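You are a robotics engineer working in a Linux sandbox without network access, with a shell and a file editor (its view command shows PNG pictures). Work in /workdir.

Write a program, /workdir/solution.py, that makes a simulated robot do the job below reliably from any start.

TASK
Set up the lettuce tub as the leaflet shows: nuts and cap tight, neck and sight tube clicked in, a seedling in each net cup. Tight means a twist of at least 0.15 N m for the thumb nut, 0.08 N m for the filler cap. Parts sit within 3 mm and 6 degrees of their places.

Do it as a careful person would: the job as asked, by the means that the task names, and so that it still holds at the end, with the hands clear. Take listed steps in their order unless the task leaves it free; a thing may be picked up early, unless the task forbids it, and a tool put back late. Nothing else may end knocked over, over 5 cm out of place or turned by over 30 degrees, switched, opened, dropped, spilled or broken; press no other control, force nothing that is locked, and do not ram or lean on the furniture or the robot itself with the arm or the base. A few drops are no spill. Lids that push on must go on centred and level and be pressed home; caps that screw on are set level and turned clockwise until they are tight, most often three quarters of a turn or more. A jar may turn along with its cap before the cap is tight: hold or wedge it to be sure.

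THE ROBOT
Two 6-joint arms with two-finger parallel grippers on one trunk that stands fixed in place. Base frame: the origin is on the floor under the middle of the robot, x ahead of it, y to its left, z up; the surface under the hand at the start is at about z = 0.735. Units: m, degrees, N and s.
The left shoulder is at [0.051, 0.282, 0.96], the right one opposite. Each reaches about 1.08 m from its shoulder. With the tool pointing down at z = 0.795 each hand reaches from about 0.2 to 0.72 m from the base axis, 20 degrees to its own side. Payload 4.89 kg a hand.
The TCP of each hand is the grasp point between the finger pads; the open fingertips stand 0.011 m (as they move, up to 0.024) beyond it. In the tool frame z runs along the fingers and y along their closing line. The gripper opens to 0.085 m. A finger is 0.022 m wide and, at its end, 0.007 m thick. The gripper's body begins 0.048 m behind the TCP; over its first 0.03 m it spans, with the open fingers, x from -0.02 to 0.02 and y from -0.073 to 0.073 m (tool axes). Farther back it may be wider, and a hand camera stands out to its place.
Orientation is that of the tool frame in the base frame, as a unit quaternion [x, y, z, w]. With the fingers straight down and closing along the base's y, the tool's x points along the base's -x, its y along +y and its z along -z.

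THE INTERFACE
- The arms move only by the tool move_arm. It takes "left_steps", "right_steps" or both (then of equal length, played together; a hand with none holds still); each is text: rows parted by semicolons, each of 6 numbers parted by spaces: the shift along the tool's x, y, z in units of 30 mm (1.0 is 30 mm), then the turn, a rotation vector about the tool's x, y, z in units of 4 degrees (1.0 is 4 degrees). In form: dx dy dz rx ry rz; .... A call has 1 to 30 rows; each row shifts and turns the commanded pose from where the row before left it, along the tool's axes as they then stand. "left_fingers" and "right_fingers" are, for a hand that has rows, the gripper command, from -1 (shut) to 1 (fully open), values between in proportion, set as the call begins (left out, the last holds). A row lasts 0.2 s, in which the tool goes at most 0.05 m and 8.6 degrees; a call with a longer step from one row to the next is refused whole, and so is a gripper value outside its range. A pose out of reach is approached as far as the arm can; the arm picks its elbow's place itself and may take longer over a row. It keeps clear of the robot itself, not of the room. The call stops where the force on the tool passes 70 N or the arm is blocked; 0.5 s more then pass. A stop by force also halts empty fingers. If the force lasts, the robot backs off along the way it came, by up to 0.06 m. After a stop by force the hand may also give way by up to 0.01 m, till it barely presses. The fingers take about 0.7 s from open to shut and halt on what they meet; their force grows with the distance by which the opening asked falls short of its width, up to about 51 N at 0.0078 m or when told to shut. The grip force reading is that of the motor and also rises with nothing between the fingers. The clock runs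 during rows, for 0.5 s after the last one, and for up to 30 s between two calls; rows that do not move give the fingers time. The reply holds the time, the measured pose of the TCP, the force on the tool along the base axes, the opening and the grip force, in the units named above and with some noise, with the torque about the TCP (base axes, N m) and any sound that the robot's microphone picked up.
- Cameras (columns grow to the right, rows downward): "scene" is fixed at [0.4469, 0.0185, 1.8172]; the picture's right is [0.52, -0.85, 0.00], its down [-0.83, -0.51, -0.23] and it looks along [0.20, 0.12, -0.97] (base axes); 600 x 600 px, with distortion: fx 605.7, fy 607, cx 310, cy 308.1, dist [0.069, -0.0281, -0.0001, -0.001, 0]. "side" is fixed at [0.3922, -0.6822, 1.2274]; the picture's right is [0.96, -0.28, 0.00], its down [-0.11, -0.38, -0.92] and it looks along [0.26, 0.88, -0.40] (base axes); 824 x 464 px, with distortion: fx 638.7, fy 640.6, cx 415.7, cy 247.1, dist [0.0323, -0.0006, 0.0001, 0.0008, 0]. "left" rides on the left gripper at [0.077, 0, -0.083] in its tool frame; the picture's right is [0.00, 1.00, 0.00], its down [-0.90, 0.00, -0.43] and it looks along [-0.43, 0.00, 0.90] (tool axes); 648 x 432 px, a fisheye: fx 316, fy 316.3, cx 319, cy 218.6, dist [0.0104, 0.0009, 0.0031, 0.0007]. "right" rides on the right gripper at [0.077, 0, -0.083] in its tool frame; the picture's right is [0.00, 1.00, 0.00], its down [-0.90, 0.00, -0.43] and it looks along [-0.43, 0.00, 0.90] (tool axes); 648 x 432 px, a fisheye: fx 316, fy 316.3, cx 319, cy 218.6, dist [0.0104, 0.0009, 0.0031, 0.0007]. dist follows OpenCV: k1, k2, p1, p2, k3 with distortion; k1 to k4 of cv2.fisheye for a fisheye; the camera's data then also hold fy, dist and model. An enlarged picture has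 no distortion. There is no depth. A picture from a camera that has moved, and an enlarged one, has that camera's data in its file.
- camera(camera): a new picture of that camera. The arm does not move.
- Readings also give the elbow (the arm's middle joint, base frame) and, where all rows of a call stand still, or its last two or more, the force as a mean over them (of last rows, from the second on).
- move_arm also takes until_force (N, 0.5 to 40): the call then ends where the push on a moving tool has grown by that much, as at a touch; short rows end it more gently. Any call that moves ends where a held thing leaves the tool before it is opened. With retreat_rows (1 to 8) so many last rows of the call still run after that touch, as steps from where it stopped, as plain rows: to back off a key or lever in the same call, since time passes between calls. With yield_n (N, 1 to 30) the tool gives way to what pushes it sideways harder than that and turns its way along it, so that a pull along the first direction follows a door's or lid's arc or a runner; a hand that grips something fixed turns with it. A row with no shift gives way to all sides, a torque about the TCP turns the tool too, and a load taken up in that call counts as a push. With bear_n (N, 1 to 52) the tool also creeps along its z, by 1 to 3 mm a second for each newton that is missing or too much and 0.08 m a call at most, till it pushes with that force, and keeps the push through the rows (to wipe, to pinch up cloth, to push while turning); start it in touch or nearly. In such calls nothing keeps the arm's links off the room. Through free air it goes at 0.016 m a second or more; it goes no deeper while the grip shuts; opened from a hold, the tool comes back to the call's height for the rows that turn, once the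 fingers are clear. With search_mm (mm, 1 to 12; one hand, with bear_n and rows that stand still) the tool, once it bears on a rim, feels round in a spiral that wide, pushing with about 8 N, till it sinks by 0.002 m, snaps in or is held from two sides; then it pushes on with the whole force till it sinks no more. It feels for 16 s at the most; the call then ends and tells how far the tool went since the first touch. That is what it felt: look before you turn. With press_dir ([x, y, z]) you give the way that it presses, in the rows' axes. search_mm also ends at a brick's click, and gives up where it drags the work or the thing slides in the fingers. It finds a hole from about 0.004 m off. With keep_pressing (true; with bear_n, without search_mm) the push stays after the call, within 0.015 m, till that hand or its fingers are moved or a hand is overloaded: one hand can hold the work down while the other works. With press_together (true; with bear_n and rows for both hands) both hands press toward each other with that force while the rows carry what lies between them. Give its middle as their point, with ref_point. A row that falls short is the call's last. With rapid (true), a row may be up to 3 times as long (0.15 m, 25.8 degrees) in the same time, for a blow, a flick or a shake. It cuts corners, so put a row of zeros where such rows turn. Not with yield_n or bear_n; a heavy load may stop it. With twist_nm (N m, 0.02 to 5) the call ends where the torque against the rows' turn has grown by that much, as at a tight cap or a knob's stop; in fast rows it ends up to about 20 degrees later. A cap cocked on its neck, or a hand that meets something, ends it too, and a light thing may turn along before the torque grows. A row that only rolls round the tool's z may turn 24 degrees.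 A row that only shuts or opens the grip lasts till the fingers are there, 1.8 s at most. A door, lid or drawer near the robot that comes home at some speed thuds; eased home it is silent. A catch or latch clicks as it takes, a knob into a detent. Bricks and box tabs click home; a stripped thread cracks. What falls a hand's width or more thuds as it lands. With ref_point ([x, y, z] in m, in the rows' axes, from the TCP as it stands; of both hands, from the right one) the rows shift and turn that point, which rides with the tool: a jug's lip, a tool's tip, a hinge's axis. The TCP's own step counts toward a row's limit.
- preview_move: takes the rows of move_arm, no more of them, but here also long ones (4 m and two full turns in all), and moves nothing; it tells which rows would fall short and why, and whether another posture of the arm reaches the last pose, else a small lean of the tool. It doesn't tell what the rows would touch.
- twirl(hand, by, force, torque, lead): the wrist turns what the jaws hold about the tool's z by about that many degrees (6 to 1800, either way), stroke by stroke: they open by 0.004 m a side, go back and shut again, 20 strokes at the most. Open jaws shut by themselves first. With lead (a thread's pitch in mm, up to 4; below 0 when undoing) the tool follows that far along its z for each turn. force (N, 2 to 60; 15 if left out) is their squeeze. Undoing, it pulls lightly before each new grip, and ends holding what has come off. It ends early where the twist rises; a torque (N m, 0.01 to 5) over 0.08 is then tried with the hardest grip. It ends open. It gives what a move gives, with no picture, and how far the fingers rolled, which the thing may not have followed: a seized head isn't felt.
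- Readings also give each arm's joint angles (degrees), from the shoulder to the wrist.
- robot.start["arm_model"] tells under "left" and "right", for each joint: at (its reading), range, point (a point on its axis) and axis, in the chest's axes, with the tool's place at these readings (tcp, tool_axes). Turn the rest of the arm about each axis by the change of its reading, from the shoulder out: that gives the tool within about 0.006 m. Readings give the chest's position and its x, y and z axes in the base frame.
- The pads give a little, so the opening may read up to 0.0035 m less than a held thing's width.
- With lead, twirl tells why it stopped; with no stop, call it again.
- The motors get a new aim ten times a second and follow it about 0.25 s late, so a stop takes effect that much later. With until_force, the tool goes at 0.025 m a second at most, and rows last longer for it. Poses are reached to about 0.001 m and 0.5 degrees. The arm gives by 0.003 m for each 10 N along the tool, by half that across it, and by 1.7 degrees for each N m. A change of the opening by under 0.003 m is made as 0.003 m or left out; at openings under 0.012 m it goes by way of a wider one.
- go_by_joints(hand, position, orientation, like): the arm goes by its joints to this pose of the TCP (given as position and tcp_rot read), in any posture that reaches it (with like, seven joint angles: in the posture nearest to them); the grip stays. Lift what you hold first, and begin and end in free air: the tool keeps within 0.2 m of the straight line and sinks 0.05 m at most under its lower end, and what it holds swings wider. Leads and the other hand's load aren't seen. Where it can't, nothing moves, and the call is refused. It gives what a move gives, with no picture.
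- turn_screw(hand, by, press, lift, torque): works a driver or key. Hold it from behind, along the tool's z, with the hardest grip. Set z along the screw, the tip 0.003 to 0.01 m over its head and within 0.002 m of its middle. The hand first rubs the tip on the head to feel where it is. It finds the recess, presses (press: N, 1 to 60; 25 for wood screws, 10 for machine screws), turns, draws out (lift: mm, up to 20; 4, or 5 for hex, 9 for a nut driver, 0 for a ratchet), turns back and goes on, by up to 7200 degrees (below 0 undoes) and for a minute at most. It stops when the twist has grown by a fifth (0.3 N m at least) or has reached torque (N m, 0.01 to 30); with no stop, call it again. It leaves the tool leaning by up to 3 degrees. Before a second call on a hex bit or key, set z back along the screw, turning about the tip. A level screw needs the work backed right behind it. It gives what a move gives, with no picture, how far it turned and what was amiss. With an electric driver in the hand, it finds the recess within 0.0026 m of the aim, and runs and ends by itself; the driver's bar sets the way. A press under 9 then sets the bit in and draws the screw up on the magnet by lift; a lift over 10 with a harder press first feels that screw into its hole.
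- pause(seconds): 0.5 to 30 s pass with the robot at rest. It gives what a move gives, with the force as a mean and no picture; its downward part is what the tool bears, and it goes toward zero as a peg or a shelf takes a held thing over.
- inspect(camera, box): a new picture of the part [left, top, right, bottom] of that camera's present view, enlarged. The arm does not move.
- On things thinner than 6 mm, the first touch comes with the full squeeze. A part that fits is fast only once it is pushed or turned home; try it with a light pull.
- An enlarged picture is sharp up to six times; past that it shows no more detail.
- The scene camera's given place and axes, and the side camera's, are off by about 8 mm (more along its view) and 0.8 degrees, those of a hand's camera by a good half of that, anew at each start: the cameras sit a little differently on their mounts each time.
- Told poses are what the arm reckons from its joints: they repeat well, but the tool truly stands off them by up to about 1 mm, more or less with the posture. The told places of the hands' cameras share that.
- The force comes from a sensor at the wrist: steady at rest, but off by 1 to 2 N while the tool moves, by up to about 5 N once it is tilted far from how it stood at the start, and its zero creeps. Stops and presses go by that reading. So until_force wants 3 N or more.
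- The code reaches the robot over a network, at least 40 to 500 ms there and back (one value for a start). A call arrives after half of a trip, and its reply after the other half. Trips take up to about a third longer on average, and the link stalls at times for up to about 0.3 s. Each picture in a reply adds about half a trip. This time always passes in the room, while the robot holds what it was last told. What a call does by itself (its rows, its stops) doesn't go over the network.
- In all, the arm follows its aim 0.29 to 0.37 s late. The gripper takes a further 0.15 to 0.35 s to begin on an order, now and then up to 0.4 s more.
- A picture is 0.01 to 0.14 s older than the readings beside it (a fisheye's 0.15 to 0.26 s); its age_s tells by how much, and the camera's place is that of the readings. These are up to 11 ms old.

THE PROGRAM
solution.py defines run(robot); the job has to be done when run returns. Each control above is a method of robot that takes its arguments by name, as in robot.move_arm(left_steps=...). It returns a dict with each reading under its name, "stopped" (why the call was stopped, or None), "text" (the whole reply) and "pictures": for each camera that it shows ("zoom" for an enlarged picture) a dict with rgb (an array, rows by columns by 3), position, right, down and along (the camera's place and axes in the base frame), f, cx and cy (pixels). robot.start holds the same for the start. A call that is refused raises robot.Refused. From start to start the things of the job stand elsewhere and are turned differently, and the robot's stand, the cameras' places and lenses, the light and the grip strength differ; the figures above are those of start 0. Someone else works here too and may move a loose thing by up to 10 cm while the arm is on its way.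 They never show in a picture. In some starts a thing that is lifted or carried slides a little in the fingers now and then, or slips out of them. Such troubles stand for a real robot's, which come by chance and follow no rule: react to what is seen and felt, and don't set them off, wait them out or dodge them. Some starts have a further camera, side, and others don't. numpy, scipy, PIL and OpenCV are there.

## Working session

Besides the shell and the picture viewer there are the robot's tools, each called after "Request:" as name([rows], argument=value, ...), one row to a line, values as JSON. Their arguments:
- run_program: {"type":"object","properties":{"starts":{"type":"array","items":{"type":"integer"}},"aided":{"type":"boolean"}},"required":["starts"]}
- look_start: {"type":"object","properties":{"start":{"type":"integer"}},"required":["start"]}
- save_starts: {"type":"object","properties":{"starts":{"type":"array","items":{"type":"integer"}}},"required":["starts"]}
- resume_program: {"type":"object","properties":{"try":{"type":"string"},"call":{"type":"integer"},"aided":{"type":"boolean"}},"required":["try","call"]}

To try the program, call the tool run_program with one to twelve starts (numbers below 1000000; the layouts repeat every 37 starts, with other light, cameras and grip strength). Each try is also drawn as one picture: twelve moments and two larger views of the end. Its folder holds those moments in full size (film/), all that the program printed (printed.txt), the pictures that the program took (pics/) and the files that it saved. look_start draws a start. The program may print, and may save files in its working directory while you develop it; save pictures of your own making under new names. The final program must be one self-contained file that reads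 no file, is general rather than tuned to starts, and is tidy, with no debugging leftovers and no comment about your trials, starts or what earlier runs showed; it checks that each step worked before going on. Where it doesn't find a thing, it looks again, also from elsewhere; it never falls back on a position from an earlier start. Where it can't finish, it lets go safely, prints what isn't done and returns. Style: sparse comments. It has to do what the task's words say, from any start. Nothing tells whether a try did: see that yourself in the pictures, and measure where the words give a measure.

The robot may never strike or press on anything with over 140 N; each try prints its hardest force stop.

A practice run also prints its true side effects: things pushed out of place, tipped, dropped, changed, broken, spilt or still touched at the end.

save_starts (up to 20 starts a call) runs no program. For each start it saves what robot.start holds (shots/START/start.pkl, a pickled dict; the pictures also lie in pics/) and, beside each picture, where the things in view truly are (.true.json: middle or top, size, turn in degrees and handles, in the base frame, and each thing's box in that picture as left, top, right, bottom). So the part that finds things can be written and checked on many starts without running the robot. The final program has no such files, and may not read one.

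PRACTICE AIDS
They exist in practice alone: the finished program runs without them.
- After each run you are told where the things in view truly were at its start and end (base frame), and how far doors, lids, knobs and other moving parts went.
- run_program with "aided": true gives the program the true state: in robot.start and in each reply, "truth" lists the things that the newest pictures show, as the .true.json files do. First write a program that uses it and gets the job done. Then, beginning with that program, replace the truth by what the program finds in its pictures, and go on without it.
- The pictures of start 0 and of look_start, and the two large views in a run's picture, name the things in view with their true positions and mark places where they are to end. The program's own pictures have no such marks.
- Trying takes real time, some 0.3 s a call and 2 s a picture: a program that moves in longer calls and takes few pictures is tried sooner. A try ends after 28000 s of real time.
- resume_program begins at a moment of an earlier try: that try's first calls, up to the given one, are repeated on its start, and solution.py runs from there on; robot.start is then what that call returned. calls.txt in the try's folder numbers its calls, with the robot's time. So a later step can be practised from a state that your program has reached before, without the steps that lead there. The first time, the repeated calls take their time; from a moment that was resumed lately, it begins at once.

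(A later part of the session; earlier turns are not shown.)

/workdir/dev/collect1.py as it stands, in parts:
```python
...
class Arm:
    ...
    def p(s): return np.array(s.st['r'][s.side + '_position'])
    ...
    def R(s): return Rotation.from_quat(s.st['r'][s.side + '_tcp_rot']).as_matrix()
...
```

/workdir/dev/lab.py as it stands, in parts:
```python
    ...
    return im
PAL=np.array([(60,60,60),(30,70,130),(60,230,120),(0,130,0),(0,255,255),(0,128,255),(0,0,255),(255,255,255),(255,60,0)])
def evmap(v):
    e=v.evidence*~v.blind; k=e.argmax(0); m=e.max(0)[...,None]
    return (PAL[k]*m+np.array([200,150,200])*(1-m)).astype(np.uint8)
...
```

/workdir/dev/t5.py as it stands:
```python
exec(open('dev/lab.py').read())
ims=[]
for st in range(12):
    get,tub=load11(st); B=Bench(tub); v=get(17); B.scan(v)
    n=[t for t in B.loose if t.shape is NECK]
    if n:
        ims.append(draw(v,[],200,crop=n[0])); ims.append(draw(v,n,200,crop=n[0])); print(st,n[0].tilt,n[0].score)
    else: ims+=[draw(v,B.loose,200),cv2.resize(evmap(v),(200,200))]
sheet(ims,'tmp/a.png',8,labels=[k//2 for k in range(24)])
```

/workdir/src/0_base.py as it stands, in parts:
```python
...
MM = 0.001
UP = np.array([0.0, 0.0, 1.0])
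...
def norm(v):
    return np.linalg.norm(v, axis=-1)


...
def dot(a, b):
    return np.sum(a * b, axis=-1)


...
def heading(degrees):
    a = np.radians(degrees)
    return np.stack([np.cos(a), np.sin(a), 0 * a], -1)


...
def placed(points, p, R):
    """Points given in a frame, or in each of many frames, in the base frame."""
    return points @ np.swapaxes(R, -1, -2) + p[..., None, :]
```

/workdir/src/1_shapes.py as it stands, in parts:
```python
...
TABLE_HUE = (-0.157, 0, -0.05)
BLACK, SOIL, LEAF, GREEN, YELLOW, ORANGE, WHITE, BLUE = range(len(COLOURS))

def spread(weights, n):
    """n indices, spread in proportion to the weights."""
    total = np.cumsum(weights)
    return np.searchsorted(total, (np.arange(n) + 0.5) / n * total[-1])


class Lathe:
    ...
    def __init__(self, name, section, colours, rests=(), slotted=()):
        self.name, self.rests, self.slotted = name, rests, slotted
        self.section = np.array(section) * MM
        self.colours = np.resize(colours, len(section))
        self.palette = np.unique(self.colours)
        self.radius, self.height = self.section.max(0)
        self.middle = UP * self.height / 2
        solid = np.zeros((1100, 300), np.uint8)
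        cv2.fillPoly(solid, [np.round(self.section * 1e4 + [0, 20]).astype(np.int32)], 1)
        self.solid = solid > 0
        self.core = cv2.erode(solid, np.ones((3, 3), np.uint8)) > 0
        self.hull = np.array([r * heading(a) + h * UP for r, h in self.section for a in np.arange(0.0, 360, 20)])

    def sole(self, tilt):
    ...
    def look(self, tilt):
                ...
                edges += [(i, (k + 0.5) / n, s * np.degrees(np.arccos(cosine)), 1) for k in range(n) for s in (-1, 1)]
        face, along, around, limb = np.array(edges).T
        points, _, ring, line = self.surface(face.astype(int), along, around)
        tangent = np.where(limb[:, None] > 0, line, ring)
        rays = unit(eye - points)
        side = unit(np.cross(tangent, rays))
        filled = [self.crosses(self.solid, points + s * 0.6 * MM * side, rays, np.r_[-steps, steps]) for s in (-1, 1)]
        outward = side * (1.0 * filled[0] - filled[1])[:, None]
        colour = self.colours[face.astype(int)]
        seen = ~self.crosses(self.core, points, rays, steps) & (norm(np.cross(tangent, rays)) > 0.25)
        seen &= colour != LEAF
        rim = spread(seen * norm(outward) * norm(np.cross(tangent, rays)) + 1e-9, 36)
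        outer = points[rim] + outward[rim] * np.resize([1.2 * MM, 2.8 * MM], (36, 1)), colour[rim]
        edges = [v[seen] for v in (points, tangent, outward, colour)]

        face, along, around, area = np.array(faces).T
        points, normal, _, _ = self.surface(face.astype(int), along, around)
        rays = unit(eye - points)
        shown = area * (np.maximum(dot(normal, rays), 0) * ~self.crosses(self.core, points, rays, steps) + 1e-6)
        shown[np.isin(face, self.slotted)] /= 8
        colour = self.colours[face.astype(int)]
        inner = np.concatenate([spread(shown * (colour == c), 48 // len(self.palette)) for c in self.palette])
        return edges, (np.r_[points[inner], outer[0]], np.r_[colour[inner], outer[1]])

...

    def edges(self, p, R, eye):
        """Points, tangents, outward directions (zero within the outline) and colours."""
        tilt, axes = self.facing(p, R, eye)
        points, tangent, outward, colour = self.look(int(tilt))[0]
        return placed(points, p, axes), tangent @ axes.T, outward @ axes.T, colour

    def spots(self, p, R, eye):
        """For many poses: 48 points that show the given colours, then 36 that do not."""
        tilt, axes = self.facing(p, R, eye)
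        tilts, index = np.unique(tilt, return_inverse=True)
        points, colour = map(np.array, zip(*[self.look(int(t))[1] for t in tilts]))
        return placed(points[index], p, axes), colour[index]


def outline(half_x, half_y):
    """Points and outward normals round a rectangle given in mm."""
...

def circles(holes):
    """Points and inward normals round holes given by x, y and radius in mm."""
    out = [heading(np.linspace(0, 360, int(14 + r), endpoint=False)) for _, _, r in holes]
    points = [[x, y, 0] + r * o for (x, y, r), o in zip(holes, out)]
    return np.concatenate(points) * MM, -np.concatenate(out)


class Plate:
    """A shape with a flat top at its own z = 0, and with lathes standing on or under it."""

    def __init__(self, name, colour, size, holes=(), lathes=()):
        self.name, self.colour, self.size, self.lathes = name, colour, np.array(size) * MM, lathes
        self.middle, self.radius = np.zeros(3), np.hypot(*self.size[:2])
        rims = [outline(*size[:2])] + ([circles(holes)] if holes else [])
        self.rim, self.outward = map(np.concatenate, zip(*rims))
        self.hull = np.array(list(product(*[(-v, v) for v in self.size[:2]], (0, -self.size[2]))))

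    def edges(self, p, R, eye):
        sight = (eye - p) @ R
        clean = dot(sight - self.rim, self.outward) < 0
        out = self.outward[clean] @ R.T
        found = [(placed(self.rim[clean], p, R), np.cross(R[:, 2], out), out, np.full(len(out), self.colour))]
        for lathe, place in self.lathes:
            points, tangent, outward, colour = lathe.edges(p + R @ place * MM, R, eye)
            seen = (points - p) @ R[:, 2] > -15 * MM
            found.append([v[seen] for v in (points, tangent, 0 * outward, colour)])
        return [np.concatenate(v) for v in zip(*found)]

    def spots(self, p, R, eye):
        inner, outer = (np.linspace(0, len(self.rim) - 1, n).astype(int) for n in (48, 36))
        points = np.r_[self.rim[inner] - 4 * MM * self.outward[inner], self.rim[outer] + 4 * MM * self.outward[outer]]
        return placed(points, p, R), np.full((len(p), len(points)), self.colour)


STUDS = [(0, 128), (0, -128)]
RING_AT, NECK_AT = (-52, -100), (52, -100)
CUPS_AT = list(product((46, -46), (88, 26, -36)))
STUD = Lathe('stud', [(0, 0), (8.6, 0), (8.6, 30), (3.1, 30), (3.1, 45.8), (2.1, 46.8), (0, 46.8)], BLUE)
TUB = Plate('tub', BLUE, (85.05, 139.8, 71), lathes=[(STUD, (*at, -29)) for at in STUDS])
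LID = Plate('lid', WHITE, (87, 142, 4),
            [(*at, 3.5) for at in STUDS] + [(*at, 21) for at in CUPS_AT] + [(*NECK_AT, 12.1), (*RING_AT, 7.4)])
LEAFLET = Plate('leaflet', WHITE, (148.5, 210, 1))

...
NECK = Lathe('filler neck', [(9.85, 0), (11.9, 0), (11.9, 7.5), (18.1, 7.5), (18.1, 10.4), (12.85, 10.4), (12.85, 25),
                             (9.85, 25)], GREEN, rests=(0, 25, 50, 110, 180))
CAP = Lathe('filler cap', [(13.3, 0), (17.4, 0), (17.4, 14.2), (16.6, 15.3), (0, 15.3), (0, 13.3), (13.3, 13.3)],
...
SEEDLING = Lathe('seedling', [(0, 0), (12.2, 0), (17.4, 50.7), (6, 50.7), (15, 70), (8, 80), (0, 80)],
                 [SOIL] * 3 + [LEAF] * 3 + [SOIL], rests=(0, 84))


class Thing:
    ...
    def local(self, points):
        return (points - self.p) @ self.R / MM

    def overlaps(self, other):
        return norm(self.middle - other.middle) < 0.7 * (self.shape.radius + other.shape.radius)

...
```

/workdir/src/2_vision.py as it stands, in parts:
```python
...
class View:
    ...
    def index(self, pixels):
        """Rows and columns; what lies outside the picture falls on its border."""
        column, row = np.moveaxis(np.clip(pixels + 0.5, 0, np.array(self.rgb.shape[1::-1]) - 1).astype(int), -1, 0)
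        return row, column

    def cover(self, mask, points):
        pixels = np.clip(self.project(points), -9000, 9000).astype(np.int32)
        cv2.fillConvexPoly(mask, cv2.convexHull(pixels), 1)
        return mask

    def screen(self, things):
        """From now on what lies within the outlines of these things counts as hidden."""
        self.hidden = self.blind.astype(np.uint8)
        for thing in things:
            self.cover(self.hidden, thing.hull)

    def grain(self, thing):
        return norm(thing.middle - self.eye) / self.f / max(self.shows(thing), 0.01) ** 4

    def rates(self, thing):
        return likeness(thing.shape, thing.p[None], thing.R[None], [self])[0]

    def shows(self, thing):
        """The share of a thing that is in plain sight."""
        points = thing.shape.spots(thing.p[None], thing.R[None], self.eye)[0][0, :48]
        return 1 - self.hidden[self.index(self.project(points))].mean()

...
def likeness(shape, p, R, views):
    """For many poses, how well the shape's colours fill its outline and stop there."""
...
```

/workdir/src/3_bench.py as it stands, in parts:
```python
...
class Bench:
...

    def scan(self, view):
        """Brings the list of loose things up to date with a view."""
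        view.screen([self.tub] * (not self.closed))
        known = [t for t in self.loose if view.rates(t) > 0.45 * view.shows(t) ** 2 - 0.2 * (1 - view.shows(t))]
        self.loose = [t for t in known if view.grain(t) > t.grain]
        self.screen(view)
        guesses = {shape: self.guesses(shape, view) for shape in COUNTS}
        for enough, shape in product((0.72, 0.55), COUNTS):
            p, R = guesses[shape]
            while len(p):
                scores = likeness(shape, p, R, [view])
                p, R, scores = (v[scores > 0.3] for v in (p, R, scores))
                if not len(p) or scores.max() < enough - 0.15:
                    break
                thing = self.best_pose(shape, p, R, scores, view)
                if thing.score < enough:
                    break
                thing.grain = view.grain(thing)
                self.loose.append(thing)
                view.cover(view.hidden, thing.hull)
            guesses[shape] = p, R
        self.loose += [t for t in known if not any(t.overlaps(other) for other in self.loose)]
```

View /workdir/tmp/a.png

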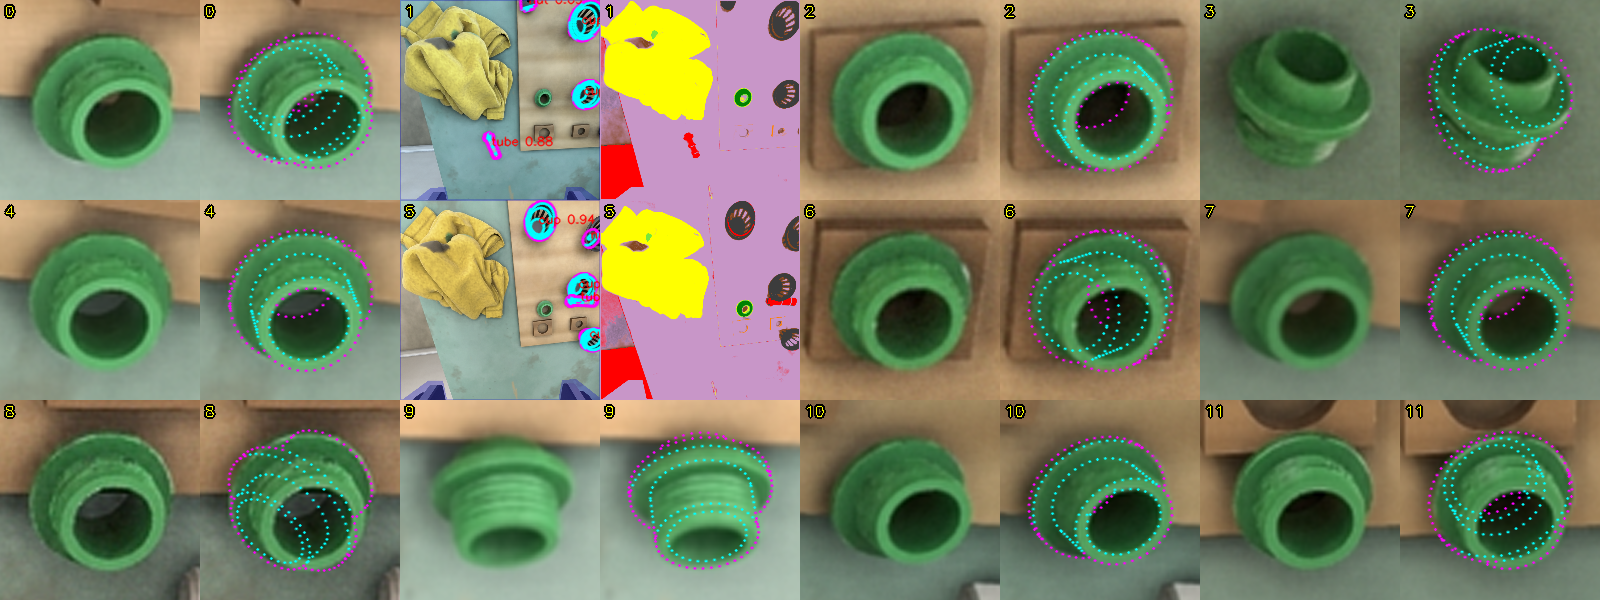

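```bash
cd /workdir && python3 - <<'EOF'
s=open('src/1_shapes.py').read()
s=s.replace("""    'soil':""","""    'dark': (200, 9, 0, (-9, 9), (-9, -0.8)),
    'soil':""").replace("BLACK, SOIL, LEAF","BLACK, DARK, SOIL, LEAF")
s=s.replace("(9.85, 25)], GREEN, rests","(9.85, 25)], [GREEN] * 7 + [DARK], rests")
s=s.replace("""        inner = np.concatenate([spread(shown * (colour == c), 48 // len(self.palette)) for c in self.palette])
""","""        inner = spread(shown / np.sqrt(np.bincount(colour, shown)[colour]), 48)
""")
s=s.replace("rim = spread(seen * norm(outward) * norm(np.cross(tangent, rays)) + 1e-9, 36)","outward[dot(outward, (points - self.middle) * [1, 1, 0.01]) < -0.1 * MM] = 0\n        rim = spread(seen * norm(outward) * norm(np.cross(tangent, rays)) + 1e-9, 36)")
s=s.replace("colour = self.colours[face.astype(int)]\n        seen =","colour = np.where(self.colours == DARK, self.colours[0], self.colours)[face.astype(int)]\n        seen =")
s=s.replace("self.palette = np.unique(self.colours)","self.palette = np.setdiff1d(self.colours, DARK)")
open('src/1_shapes.py','w').write(s)
s=open('src/2_vision.py').read()
s=s.replace("""    def rates(self, thing):
        return likeness(thing.shape, thing.p[None], thing.R[None], [self])[0]
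""","""    def allows(self, thing):
        \"\"\"Whether the thing shows where it is thought to be, or may be hidden there.\"\"\"
        return likeness(thing.shape, thing.p[None], thing.R[None], [self])[0] > 0.65 * self.shows(thing) - 0.2
""")
open('src/2_vision.py','w').write(s)
s=open('src/3_bench.py').read()
a=s.index("        view.screen([self.tub] * (not"); b=s.index("        guesses = {")
s=s[:a]+"""        known, self.loose = sorted(self.loose, key=lambda t: norm(t.middle - view.eye)), []
        view.screen([])
        for thing in [t for t in known if view.grain(t) > t.grain]:
            self.keep(thing, view)
        self.screen(view)
"""+s[b:]
s=s.replace("""        self.loose += [t for t in known if not any(t.overlaps(other) for other in self.loose)]
""","""        for thing in known:
            self.keep(thing, view)
""")
s=s.replace("""    def scan(self""","""    def keep(self, thing, view):
        self.screen(view)
        if not self.closed:
            view.cover(view.hidden, self.tub.hull)
        if view.allows(thing) and not any(thing.overlaps(other) for other in self.loose):
            self.loose.append(thing)

    def scan(self""")
open('src/3_bench.py','w').write(s)
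s=open('dev/lab.py').read()
s=s.replace("PAL=np.array([(60,60,60),(30,70,130),(60,230,120),(0,130,0),(0,255,255),(0,128,255),(0,0,255),(255,255,255),(255,60,0)])","PAL=np.array([(60,60,60),(0,0,0),(30,70,130),(60,230,120),(0,130,0),(0,255,255),(0,128,255),(255,255,255),(255,60,0)])").replace("e=v.evidence*~v.blind;","e=v.evidence*~v.blind; e[DARK]*=0.6;")
open('dev/lab.py','w').write(s)
EOF
python3 dev/t_det.py 0 1 2 3 4 5 6 7 8 9 10 11 | grep -v 'cup 0'; python3 dev/t5.py >/dev/null
```

```text
start 0 6.6s
   seedling 0.83 t0 e3(0) | 0.77 t0 e3(0) | 0.78 t0 e2(0) | 0.83 t0 e3(0) | 0.83 t0 e5(0) | 0.87 t0 e11(0)
   float* 0.92 t102 [ -62 -183] | 0.76 t0 e2(0)   neck 0.97 t0 [ 203 -299]   cap 0.96 t0 [-231 -315]   nut 0.91 t50 e4(14) | 0.88 t39 e6(0)   tube 0.82 t93 [ 117 -292]
start 1 1.9s
   seedling 0.81 t0 e3(0) | 0.87 t0 e4(0) | 0.82 t0 e3(0) | 0.87 t0 e3(0) | 0.81 t0 e3(0) | 0.66 t0 e3(0)
   float 0.92 t0 e1(0)   neck 0.95 t0 [  88 -379]   cap 0.94 t0 [-168 -272]   nut 0.94 t0 e1(0) | 0.90 t0 e1(0)   tube 0.88 t93 [ 191 -498]
start 2 2.0s
   seedling 0.92 t0 e3(0) | 0.82 t0 e3(0) | 0.86 t0 e2(0) | 0.91 t0 e4(0) | 0.85 t0 e4(0) | 0.70 t0 e5(0)
   float 0.92 t0 e1(0)   neck 0.95 t0 [ 166 -372]   cap 1.00 t0 [ -83 -271]   nut 0.83 t0 e1(0) | 0.96 t0 e1(0)   tube 0.94 t94 [ 240 -394]
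start 3 1.9s
   seedling 0.90 t0 e2(0) | 0.74 t0 e2(0) | 0.88 t0 e2(0) | 0.91 t0 e4(0) | 0.87 t0 e2(0) | 0.78 t0 e3(0)
   float 0.93 t0 e1(0)   neck 0.83 t44 [ 243 -382]   cap 0.92 t0 [-108 -377]   nut 0.82 t0 e4(0) | 0.88 t0 e1(0)   tube 0.96 t93 [ 198 -243]
start 4 2.3s
   seedling 0.89 t0 e2(0) | 0.77 t0 e3(0) | 0.89 t0 e3(0) | 0.87 t0 e2(0) | 0.70 t0 e5(0) | 0.63 t0 e3(0)
   float 0.93 t0 e1(0)   neck 0.89 t0 [ 205 -388]   cap 0.98 t0 [ -80 -395]   nut 0.91 t31 e5(0) | 0.93 t0 e3(15)   tube 0.90 t93 [ 196 -276]
start 5 1.5s
   seedling 0.85 t0 e4(0) | 0.87 t0 e3(0) | 0.83 t0 e3(0) | 0.81 t0 e2(0) | 0.80 t0 e3(0) | 0.72 t0 e3(0)
   float 0.98 t0 e2(0)   neck*    cap 0.99 t25 [-131 -214]   nut 0.93 t32 e3(0) | 0.91 t0 e1(0)   tube 0.69 t94 [ 114 -289]
start 6 2.1s
   seedling* 0.73 t0 e6(0) | 0.74 t0 e4(0) | 0.83 t0 e4(0) | 0.84 t0 e4(0) | 0.70 t0 e6(0) | 0.82 t81 [168 176] | 0.79 t83 [187 209]
   float 1.00 t90 e2(90)   neck 0.91 t0 [ 167 -371]   cap 0.98 t23 [-213 -221]   nut 0.94 t0 e1(0) | 0.87 t0 e1(0)   tube* 0.56 t101 [-360 -595] | 0.93 t80 [ 222 -271]
   MISSED [('lettuce seedling', array([171., 175., -28.]))]
start 7 2.4s
   seedling 0.79 t0 e4(0) | 0.74 t0 e5(0) | 0.82 t0 e3(0) | 0.82 t0 e3(0) | 0.75 t0 e16(0) | 0.61 t0 e3(0)
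   float 0.95 t0 e1(0)   neck 0.90 t0 [ 204 -335]   cap 0.99 t0 [ -96 -291]   nut 0.92 t0 e2(0) | 0.98 t28 e5(0)   tube 0.93 t94 [ 188 -416]
start 8 2.6s
   seedling 0.77 t0 e3(0) | 0.74 t0 e3(0) | 0.85 t0 e3(0) | 0.88 t0 e2(0) | 0.73 t0 e3(0) | 0.70 t0 e9(0)
   float 0.95 t0 e1(0)   neck 0.90 t0 [ 212 -378]   cap 0.98 t0 [-267 -307]   nut 0.82 t0 e4(0) | 1.00 t18 e3(0)   tube 0.86 t94 [ 241 -320]
start 9 2.6s
   seedling* 0.82 t0 e5(0) | 0.80 t0 e3(0) | 0.87 t0 e3(0) | 0.85 t0 e3(0) | 0.88 t0 e8(0) | 0.84 t0 e11(0) | 0.76 t83 [166 179]
   float* 0.92 t0 e1(0) | 0.87 t89 [ -58 -179]   neck 0.70 t0 [ 225 -362]   cap 0.99 t0 [ -58 -393]   nut* 0.78 t28 [-191 -232] | 1.00 t25 e4(0) | 1.00 t21 e3(0)   tube 0.92 t92 [ 161 -251]
start 10 2.4s
   seedling* 0.75 t0 e3(0) | 0.85 t0 e3(0) | 0.70 t0 e3(0) | 0.84 t0 e2(0) | 0.62 t0 e3(0)
   float 1.00 t0 e1(0)   neck 0.93 t0 [ 199 -248]   cap 0.89 t0 [-246  -71]   nut 0.88 t0 e4(47) | 1.00 t20 e4(0)   tube 0.91 t82 [ 222 -403]
   MISSED [('lettuce seedling', array([171., 104., -30.]))]
start 11 1.8s
   seedling 0.97 t0 e3(0) | 0.78 t0 e3(0) | 0.63 t0 e4(0) | 0.88 t0 e3(0) | 0.85 t0 e4(0) | 0.70 t0 e2(0)
   float 0.84 t0 e1(0)   neck 0.91 t0 [ 196 -368]   cap 0.91 t0 [-172 -258]   nut 1.00 t20 e3(0) | 0.96 t0 e1(0)   tube 0.97 t95 [ 161 -237]
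```

View /workdir/tmp/a.png

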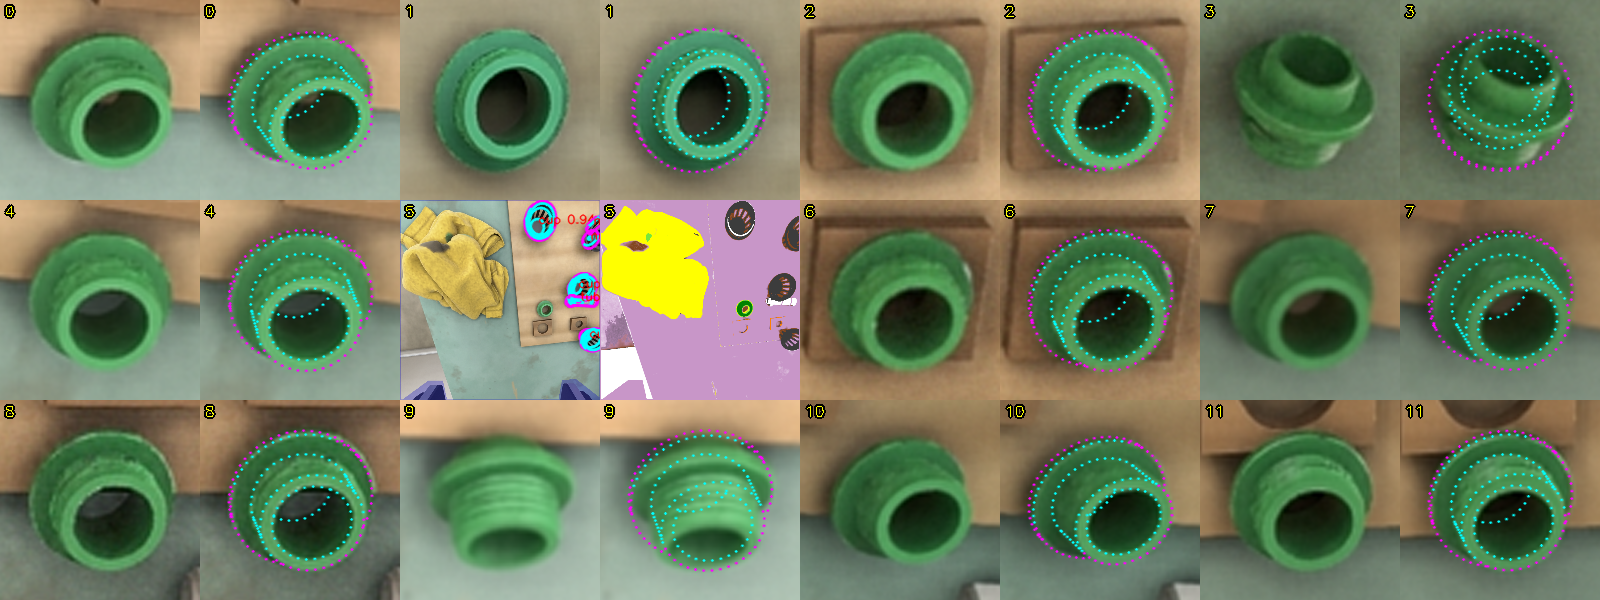

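```bash
cd /workdir
python3 - <<'EOF'
s=open('src/1_shapes.py').read()
s=s.replace("""        self.hull = np.array([r * heading(a) + h * UP for r, h in self.section for a in np.arange(0.0, 360, 20)])
""","""        self.hull = np.array([r * heading(a) + h * UP for r, h in self.section for a in np.arange(0.0, 360, 24)])
        around = np.pad(solid[::5, ::5], ((76, 80), (0, 80)))
        self.distances = cv2.distanceTransform(1 - around, cv2.DIST_L2, 0) / 2 - 0.25

    def distance(self, local):
        \"\"\"How far points are from the solid, in mm and up to about 40.\"\"\"
        rows, columns = self.distances.shape
        return self.distances[np.clip(2 * local[..., 2] + 80.5, 0, rows - 1).astype(int),
                              np.clip(2 * norm(local[..., :2]) + 0.5, 0, columns - 1).astype(int)]
""")
a=s.index("class Plate:"); b=s.index("    def edges(self, p, R, eye):\n        sight = (eye - p)")
s=s[:a]+'''def box_distance(local, box):
    """How far points are from a box given by its ranges of x, y and z."""
    beyond = np.maximum(np.array(box[::2]) - local, local - np.array(box[1::2]))
    return norm(np.maximum(beyond, 0)) + np.minimum(beyond.max(-1), 0)


class Plate:
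    """A box with its top at its own z = 0, given in mm by half its length and width and by its depth."""

    def __init__(self, name, colour, size, holes=(), lathes=(), boxes=()):
        x, y, depth = size
        self.name, self.colour, self.lathes = name, colour, lathes
        self.middle, self.radius = np.zeros(3), np.hypot(x, y) * MM
        self.boxes = boxes or [(-x, x, -y, y, -depth, 0)]
        self.hull = np.array(list(product(np.linspace(-x, x, 9), np.linspace(-y, y, 13), (0, -depth)))) * MM
        rim, outward = outline(x, y)
        self.rim, self.outward = map(np.concatenate, zip((rim, outward), *[circle(*hole) for hole in holes]))
        inner = np.array(list(product(np.linspace(5 - x, x - 5, 7), np.linspace(5 - y, y - 5, 9), [0])))
        for *at, radius in holes:
            inner = inner[norm(inner[:, :2] - at) > radius + 3]
        gaps = np.array([(*at, 0) for *at, radius in holes if radius > 5] * 2).reshape(-1, 3)
        outer = (rim + 5 * MM * outward)[spread(np.ones(len(rim)), 36 - len(gaps))]
        self.marks = np.r_[inner[spread(np.ones(len(inner)), 48)] * MM, gaps * MM, outer]

    def distance(self, local):
        return np.min([box_distance(local, box) for box in self.boxes], 0)

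'''+s[b:]
a=s.index("    def spots(self, p, R, eye):\n        inner, outer"); b=s.index("STUDS =")
s=s[:a]+'''    def spots(self, p, R, eye):
        return placed(self.marks, p, R), np.full((len(p), len(self.marks)), self.colour)


'''+s[b:]
a=s.index("def circles("); b=s.index("def box_distance")
s=s[:a]+'''def circle(x, y, radius):
    """Points and inward normals round a hole given in mm."""
    out = heading(np.linspace(0, 360, int(14 + radius), endpoint=False))
    return ([x, y, 0] + radius * out) * MM, -out


'''+s[b:]
a=s.index("TUB = Plate("); b=s.index("LEAFLET = Plate")
s=s[:a]+'''TUB = Plate('tub', BLUE, (85.05, 139.8, 71), lathes=[(STUD, (*at, -29)) for at in STUDS],
            boxes=[(-85, -80, -140, 140, -71, 1), (80, 85, -140, 140, -71, 1), (-85, 85, -140, -135, -71, 1),
                   (-85, 85, 135, 140, -71, 1), (-9, 9, 119, 137, -71, 1), (-9, 9, -137, -119, -71, 1),
                   (-3, 3, 125, 131, 0, 18), (-3, 3, -131, -125, 0, 18), (-85, 85, -140, 140, -71, -67.5)])
LID = Plate('lid', WHITE, (87, 142, 4),
            holes=[(*at, 3.5) for at in STUDS] + [(*at, 21) for at in CUPS_AT] + [(*NECK_AT, 12.1), (*RING_AT, 7.4)],
            boxes=[(-87, 87, -142, 142, -4, 0), (-6, 6, -31, 31, 0, 24)])
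'''+s[b:]
s=s.replace("""rests=(0, 84))
""","""rests=(0, 84))
""")
s=s.replace("""    def overlaps(self, other):""","""    def distance(self, points):
        return self.shape.distance(self.local(points))

    def overlaps(self, other):""")
open('src/1_shapes.py','w').write(s)
EOF
sed -n '/^class Bench/,$p' src/3_bench.py
```

```text
class Bench:
    """What is known of the things on the table."""

    def __init__(self, tub):
        self.tub, self.lid, self.loose, self.fitted = tub, None, [], []
        self.leaflet = Thing(LEAFLET, tub.at(305, 15, 54), tub.R @ turn([0, -61.5, 0]))

    @property
    def closed(self):
        return self.lid in self.fitted

    def ground(self, points):
        local = self.tub.local(points)
        top = np.where(within(local, BOARD), BOARD[4], TABLE[4])
        return self.tub.p[2] + MM * np.where(within(local, BASIN), 5 if self.closed else BASIN[4], top)

    def screen(self, view, *but):
        view.screen([t for t in self.loose + self.fitted if t not in but and t.shape is not LID])

    def guesses(self, shape, view):
        """Poses at rest for which the shape's middle shows one of its colours."""
        stand = [self.tub.at(430, y, -80) for y in (-240, 270)]
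        shut = view.cover(view.hidden.copy(), np.r_[self.leaflet.p + 1.06 * (self.leaflet.hull - self.leaflet.p), stand])
        for white in (self.tub, self.lid) if shape is TUBE else ():
            if white:
                view.cover(shut, white.hull)
        step = max(int(0.45 * min(shape.radius, 0.02) * view.f / (view.eye[2] - self.tub.p[2] + 0.07)), 3)
        near = cv2.blur(view.evidence[shape.palette].max(0) * (1 - shut), (step, step))
        rays = view.rays(np.argwhere(near[::step, ::step] > 0.5)[:, ::-1] * float(step))
        rays = rays[rays[:, 2] < -0.3][:, None]
        R, sole = resting(shape)
        floor = self.tub.p[2]
        for _ in range(2):
            middle = view.eye + rays * ((floor + sole - view.eye[2]) / rays[..., 2])[..., None]
            floor = self.ground(middle)
        middle = view.eye + rays * ((floor + sole - view.eye[2]) / rays[..., 2])[..., None]
        local = self.tub.local(middle)
        seed, rest = np.nonzero(within(local, TABLE, -15) & ~within(local, CLOTH, -5))
        return middle[seed, rest] - R[rest] @ shape.middle, R[rest]

    def best_pose(self, shape, p, R, scores, view):
        """Tries each way of resting near the best guess, and lets the edges choose."""
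        middle, axis = p + R @ shape.middle, R[..., 2]
        near = norm(middle - middle[np.argmax(scores)]) < 0.012 + shape.height / 4
        left, found = np.where(near & (scores > scores.max() - 0.3), scores + (axis[:, 2] > 0.99), -1), []
        while left.max() > 0 and len(found) < 5:
            i = np.argmax(left)
            left[angle(axis, axis[i]) < 65 if found else axis[:, 2] > 0.99] = -1
            thing = Thing(shape, p[i], R[i])
            upright = thing.tilt < 1
            slack = np.array([3, 3, 0.2, 0.2, 0.2, 0.2] if upright else [3, 3, 1.5, 10, 10, 10])
            settle(thing, [view], slack)
            edges = align(thing, [view], slack / 3, reaches=(2, 1.2, 0.9))
            found.append((thing.score + 0.3 * edges + 0.15 * upright, thing))
        return max(found, key=lambda v: v[0])[1]

    def keep(self, thing, view):
        self.screen(view)
        if not self.closed:
            view.cover(view.hidden, self.tub.hull)
        if view.allows(thing) and not any(thing.overlaps(other) for other in self.loose):
            self.loose.append(thing)

    def scan(self, view):
        """Brings the list of loose things up to date with a view."""
        known, self.loose = sorted(self.loose, key=lambda t: norm(t.middle - view.eye)), []
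        view.screen([])
        for thing in [t for t in known if view.grain(t) > t.grain]:
            self.keep(thing, view)
        self.screen(view)
        guesses = {shape: self.guesses(shape, view) for shape in COUNTS}
        for enough, shape in product((0.72, 0.55), COUNTS):
            p, R = guesses[shape]
            while len(p):
                scores = likeness(shape, p, R, [view])
                p, R, scores = (v[scores > 0.3] for v in (p, R, scores))
                if not len(p) or scores.max() < enough - 0.15:
                    break
                thing = self.best_pose(shape, p, R, scores, view)
                if thing.score < enough:
                    break
                thing.grain = view.grain(thing)
                self.loose.append(thing)
                view.cover(view.hidden, thing.hull)
            guesses[shape] = p, R
        for thing in known:
            self.keep(thing, view)
```

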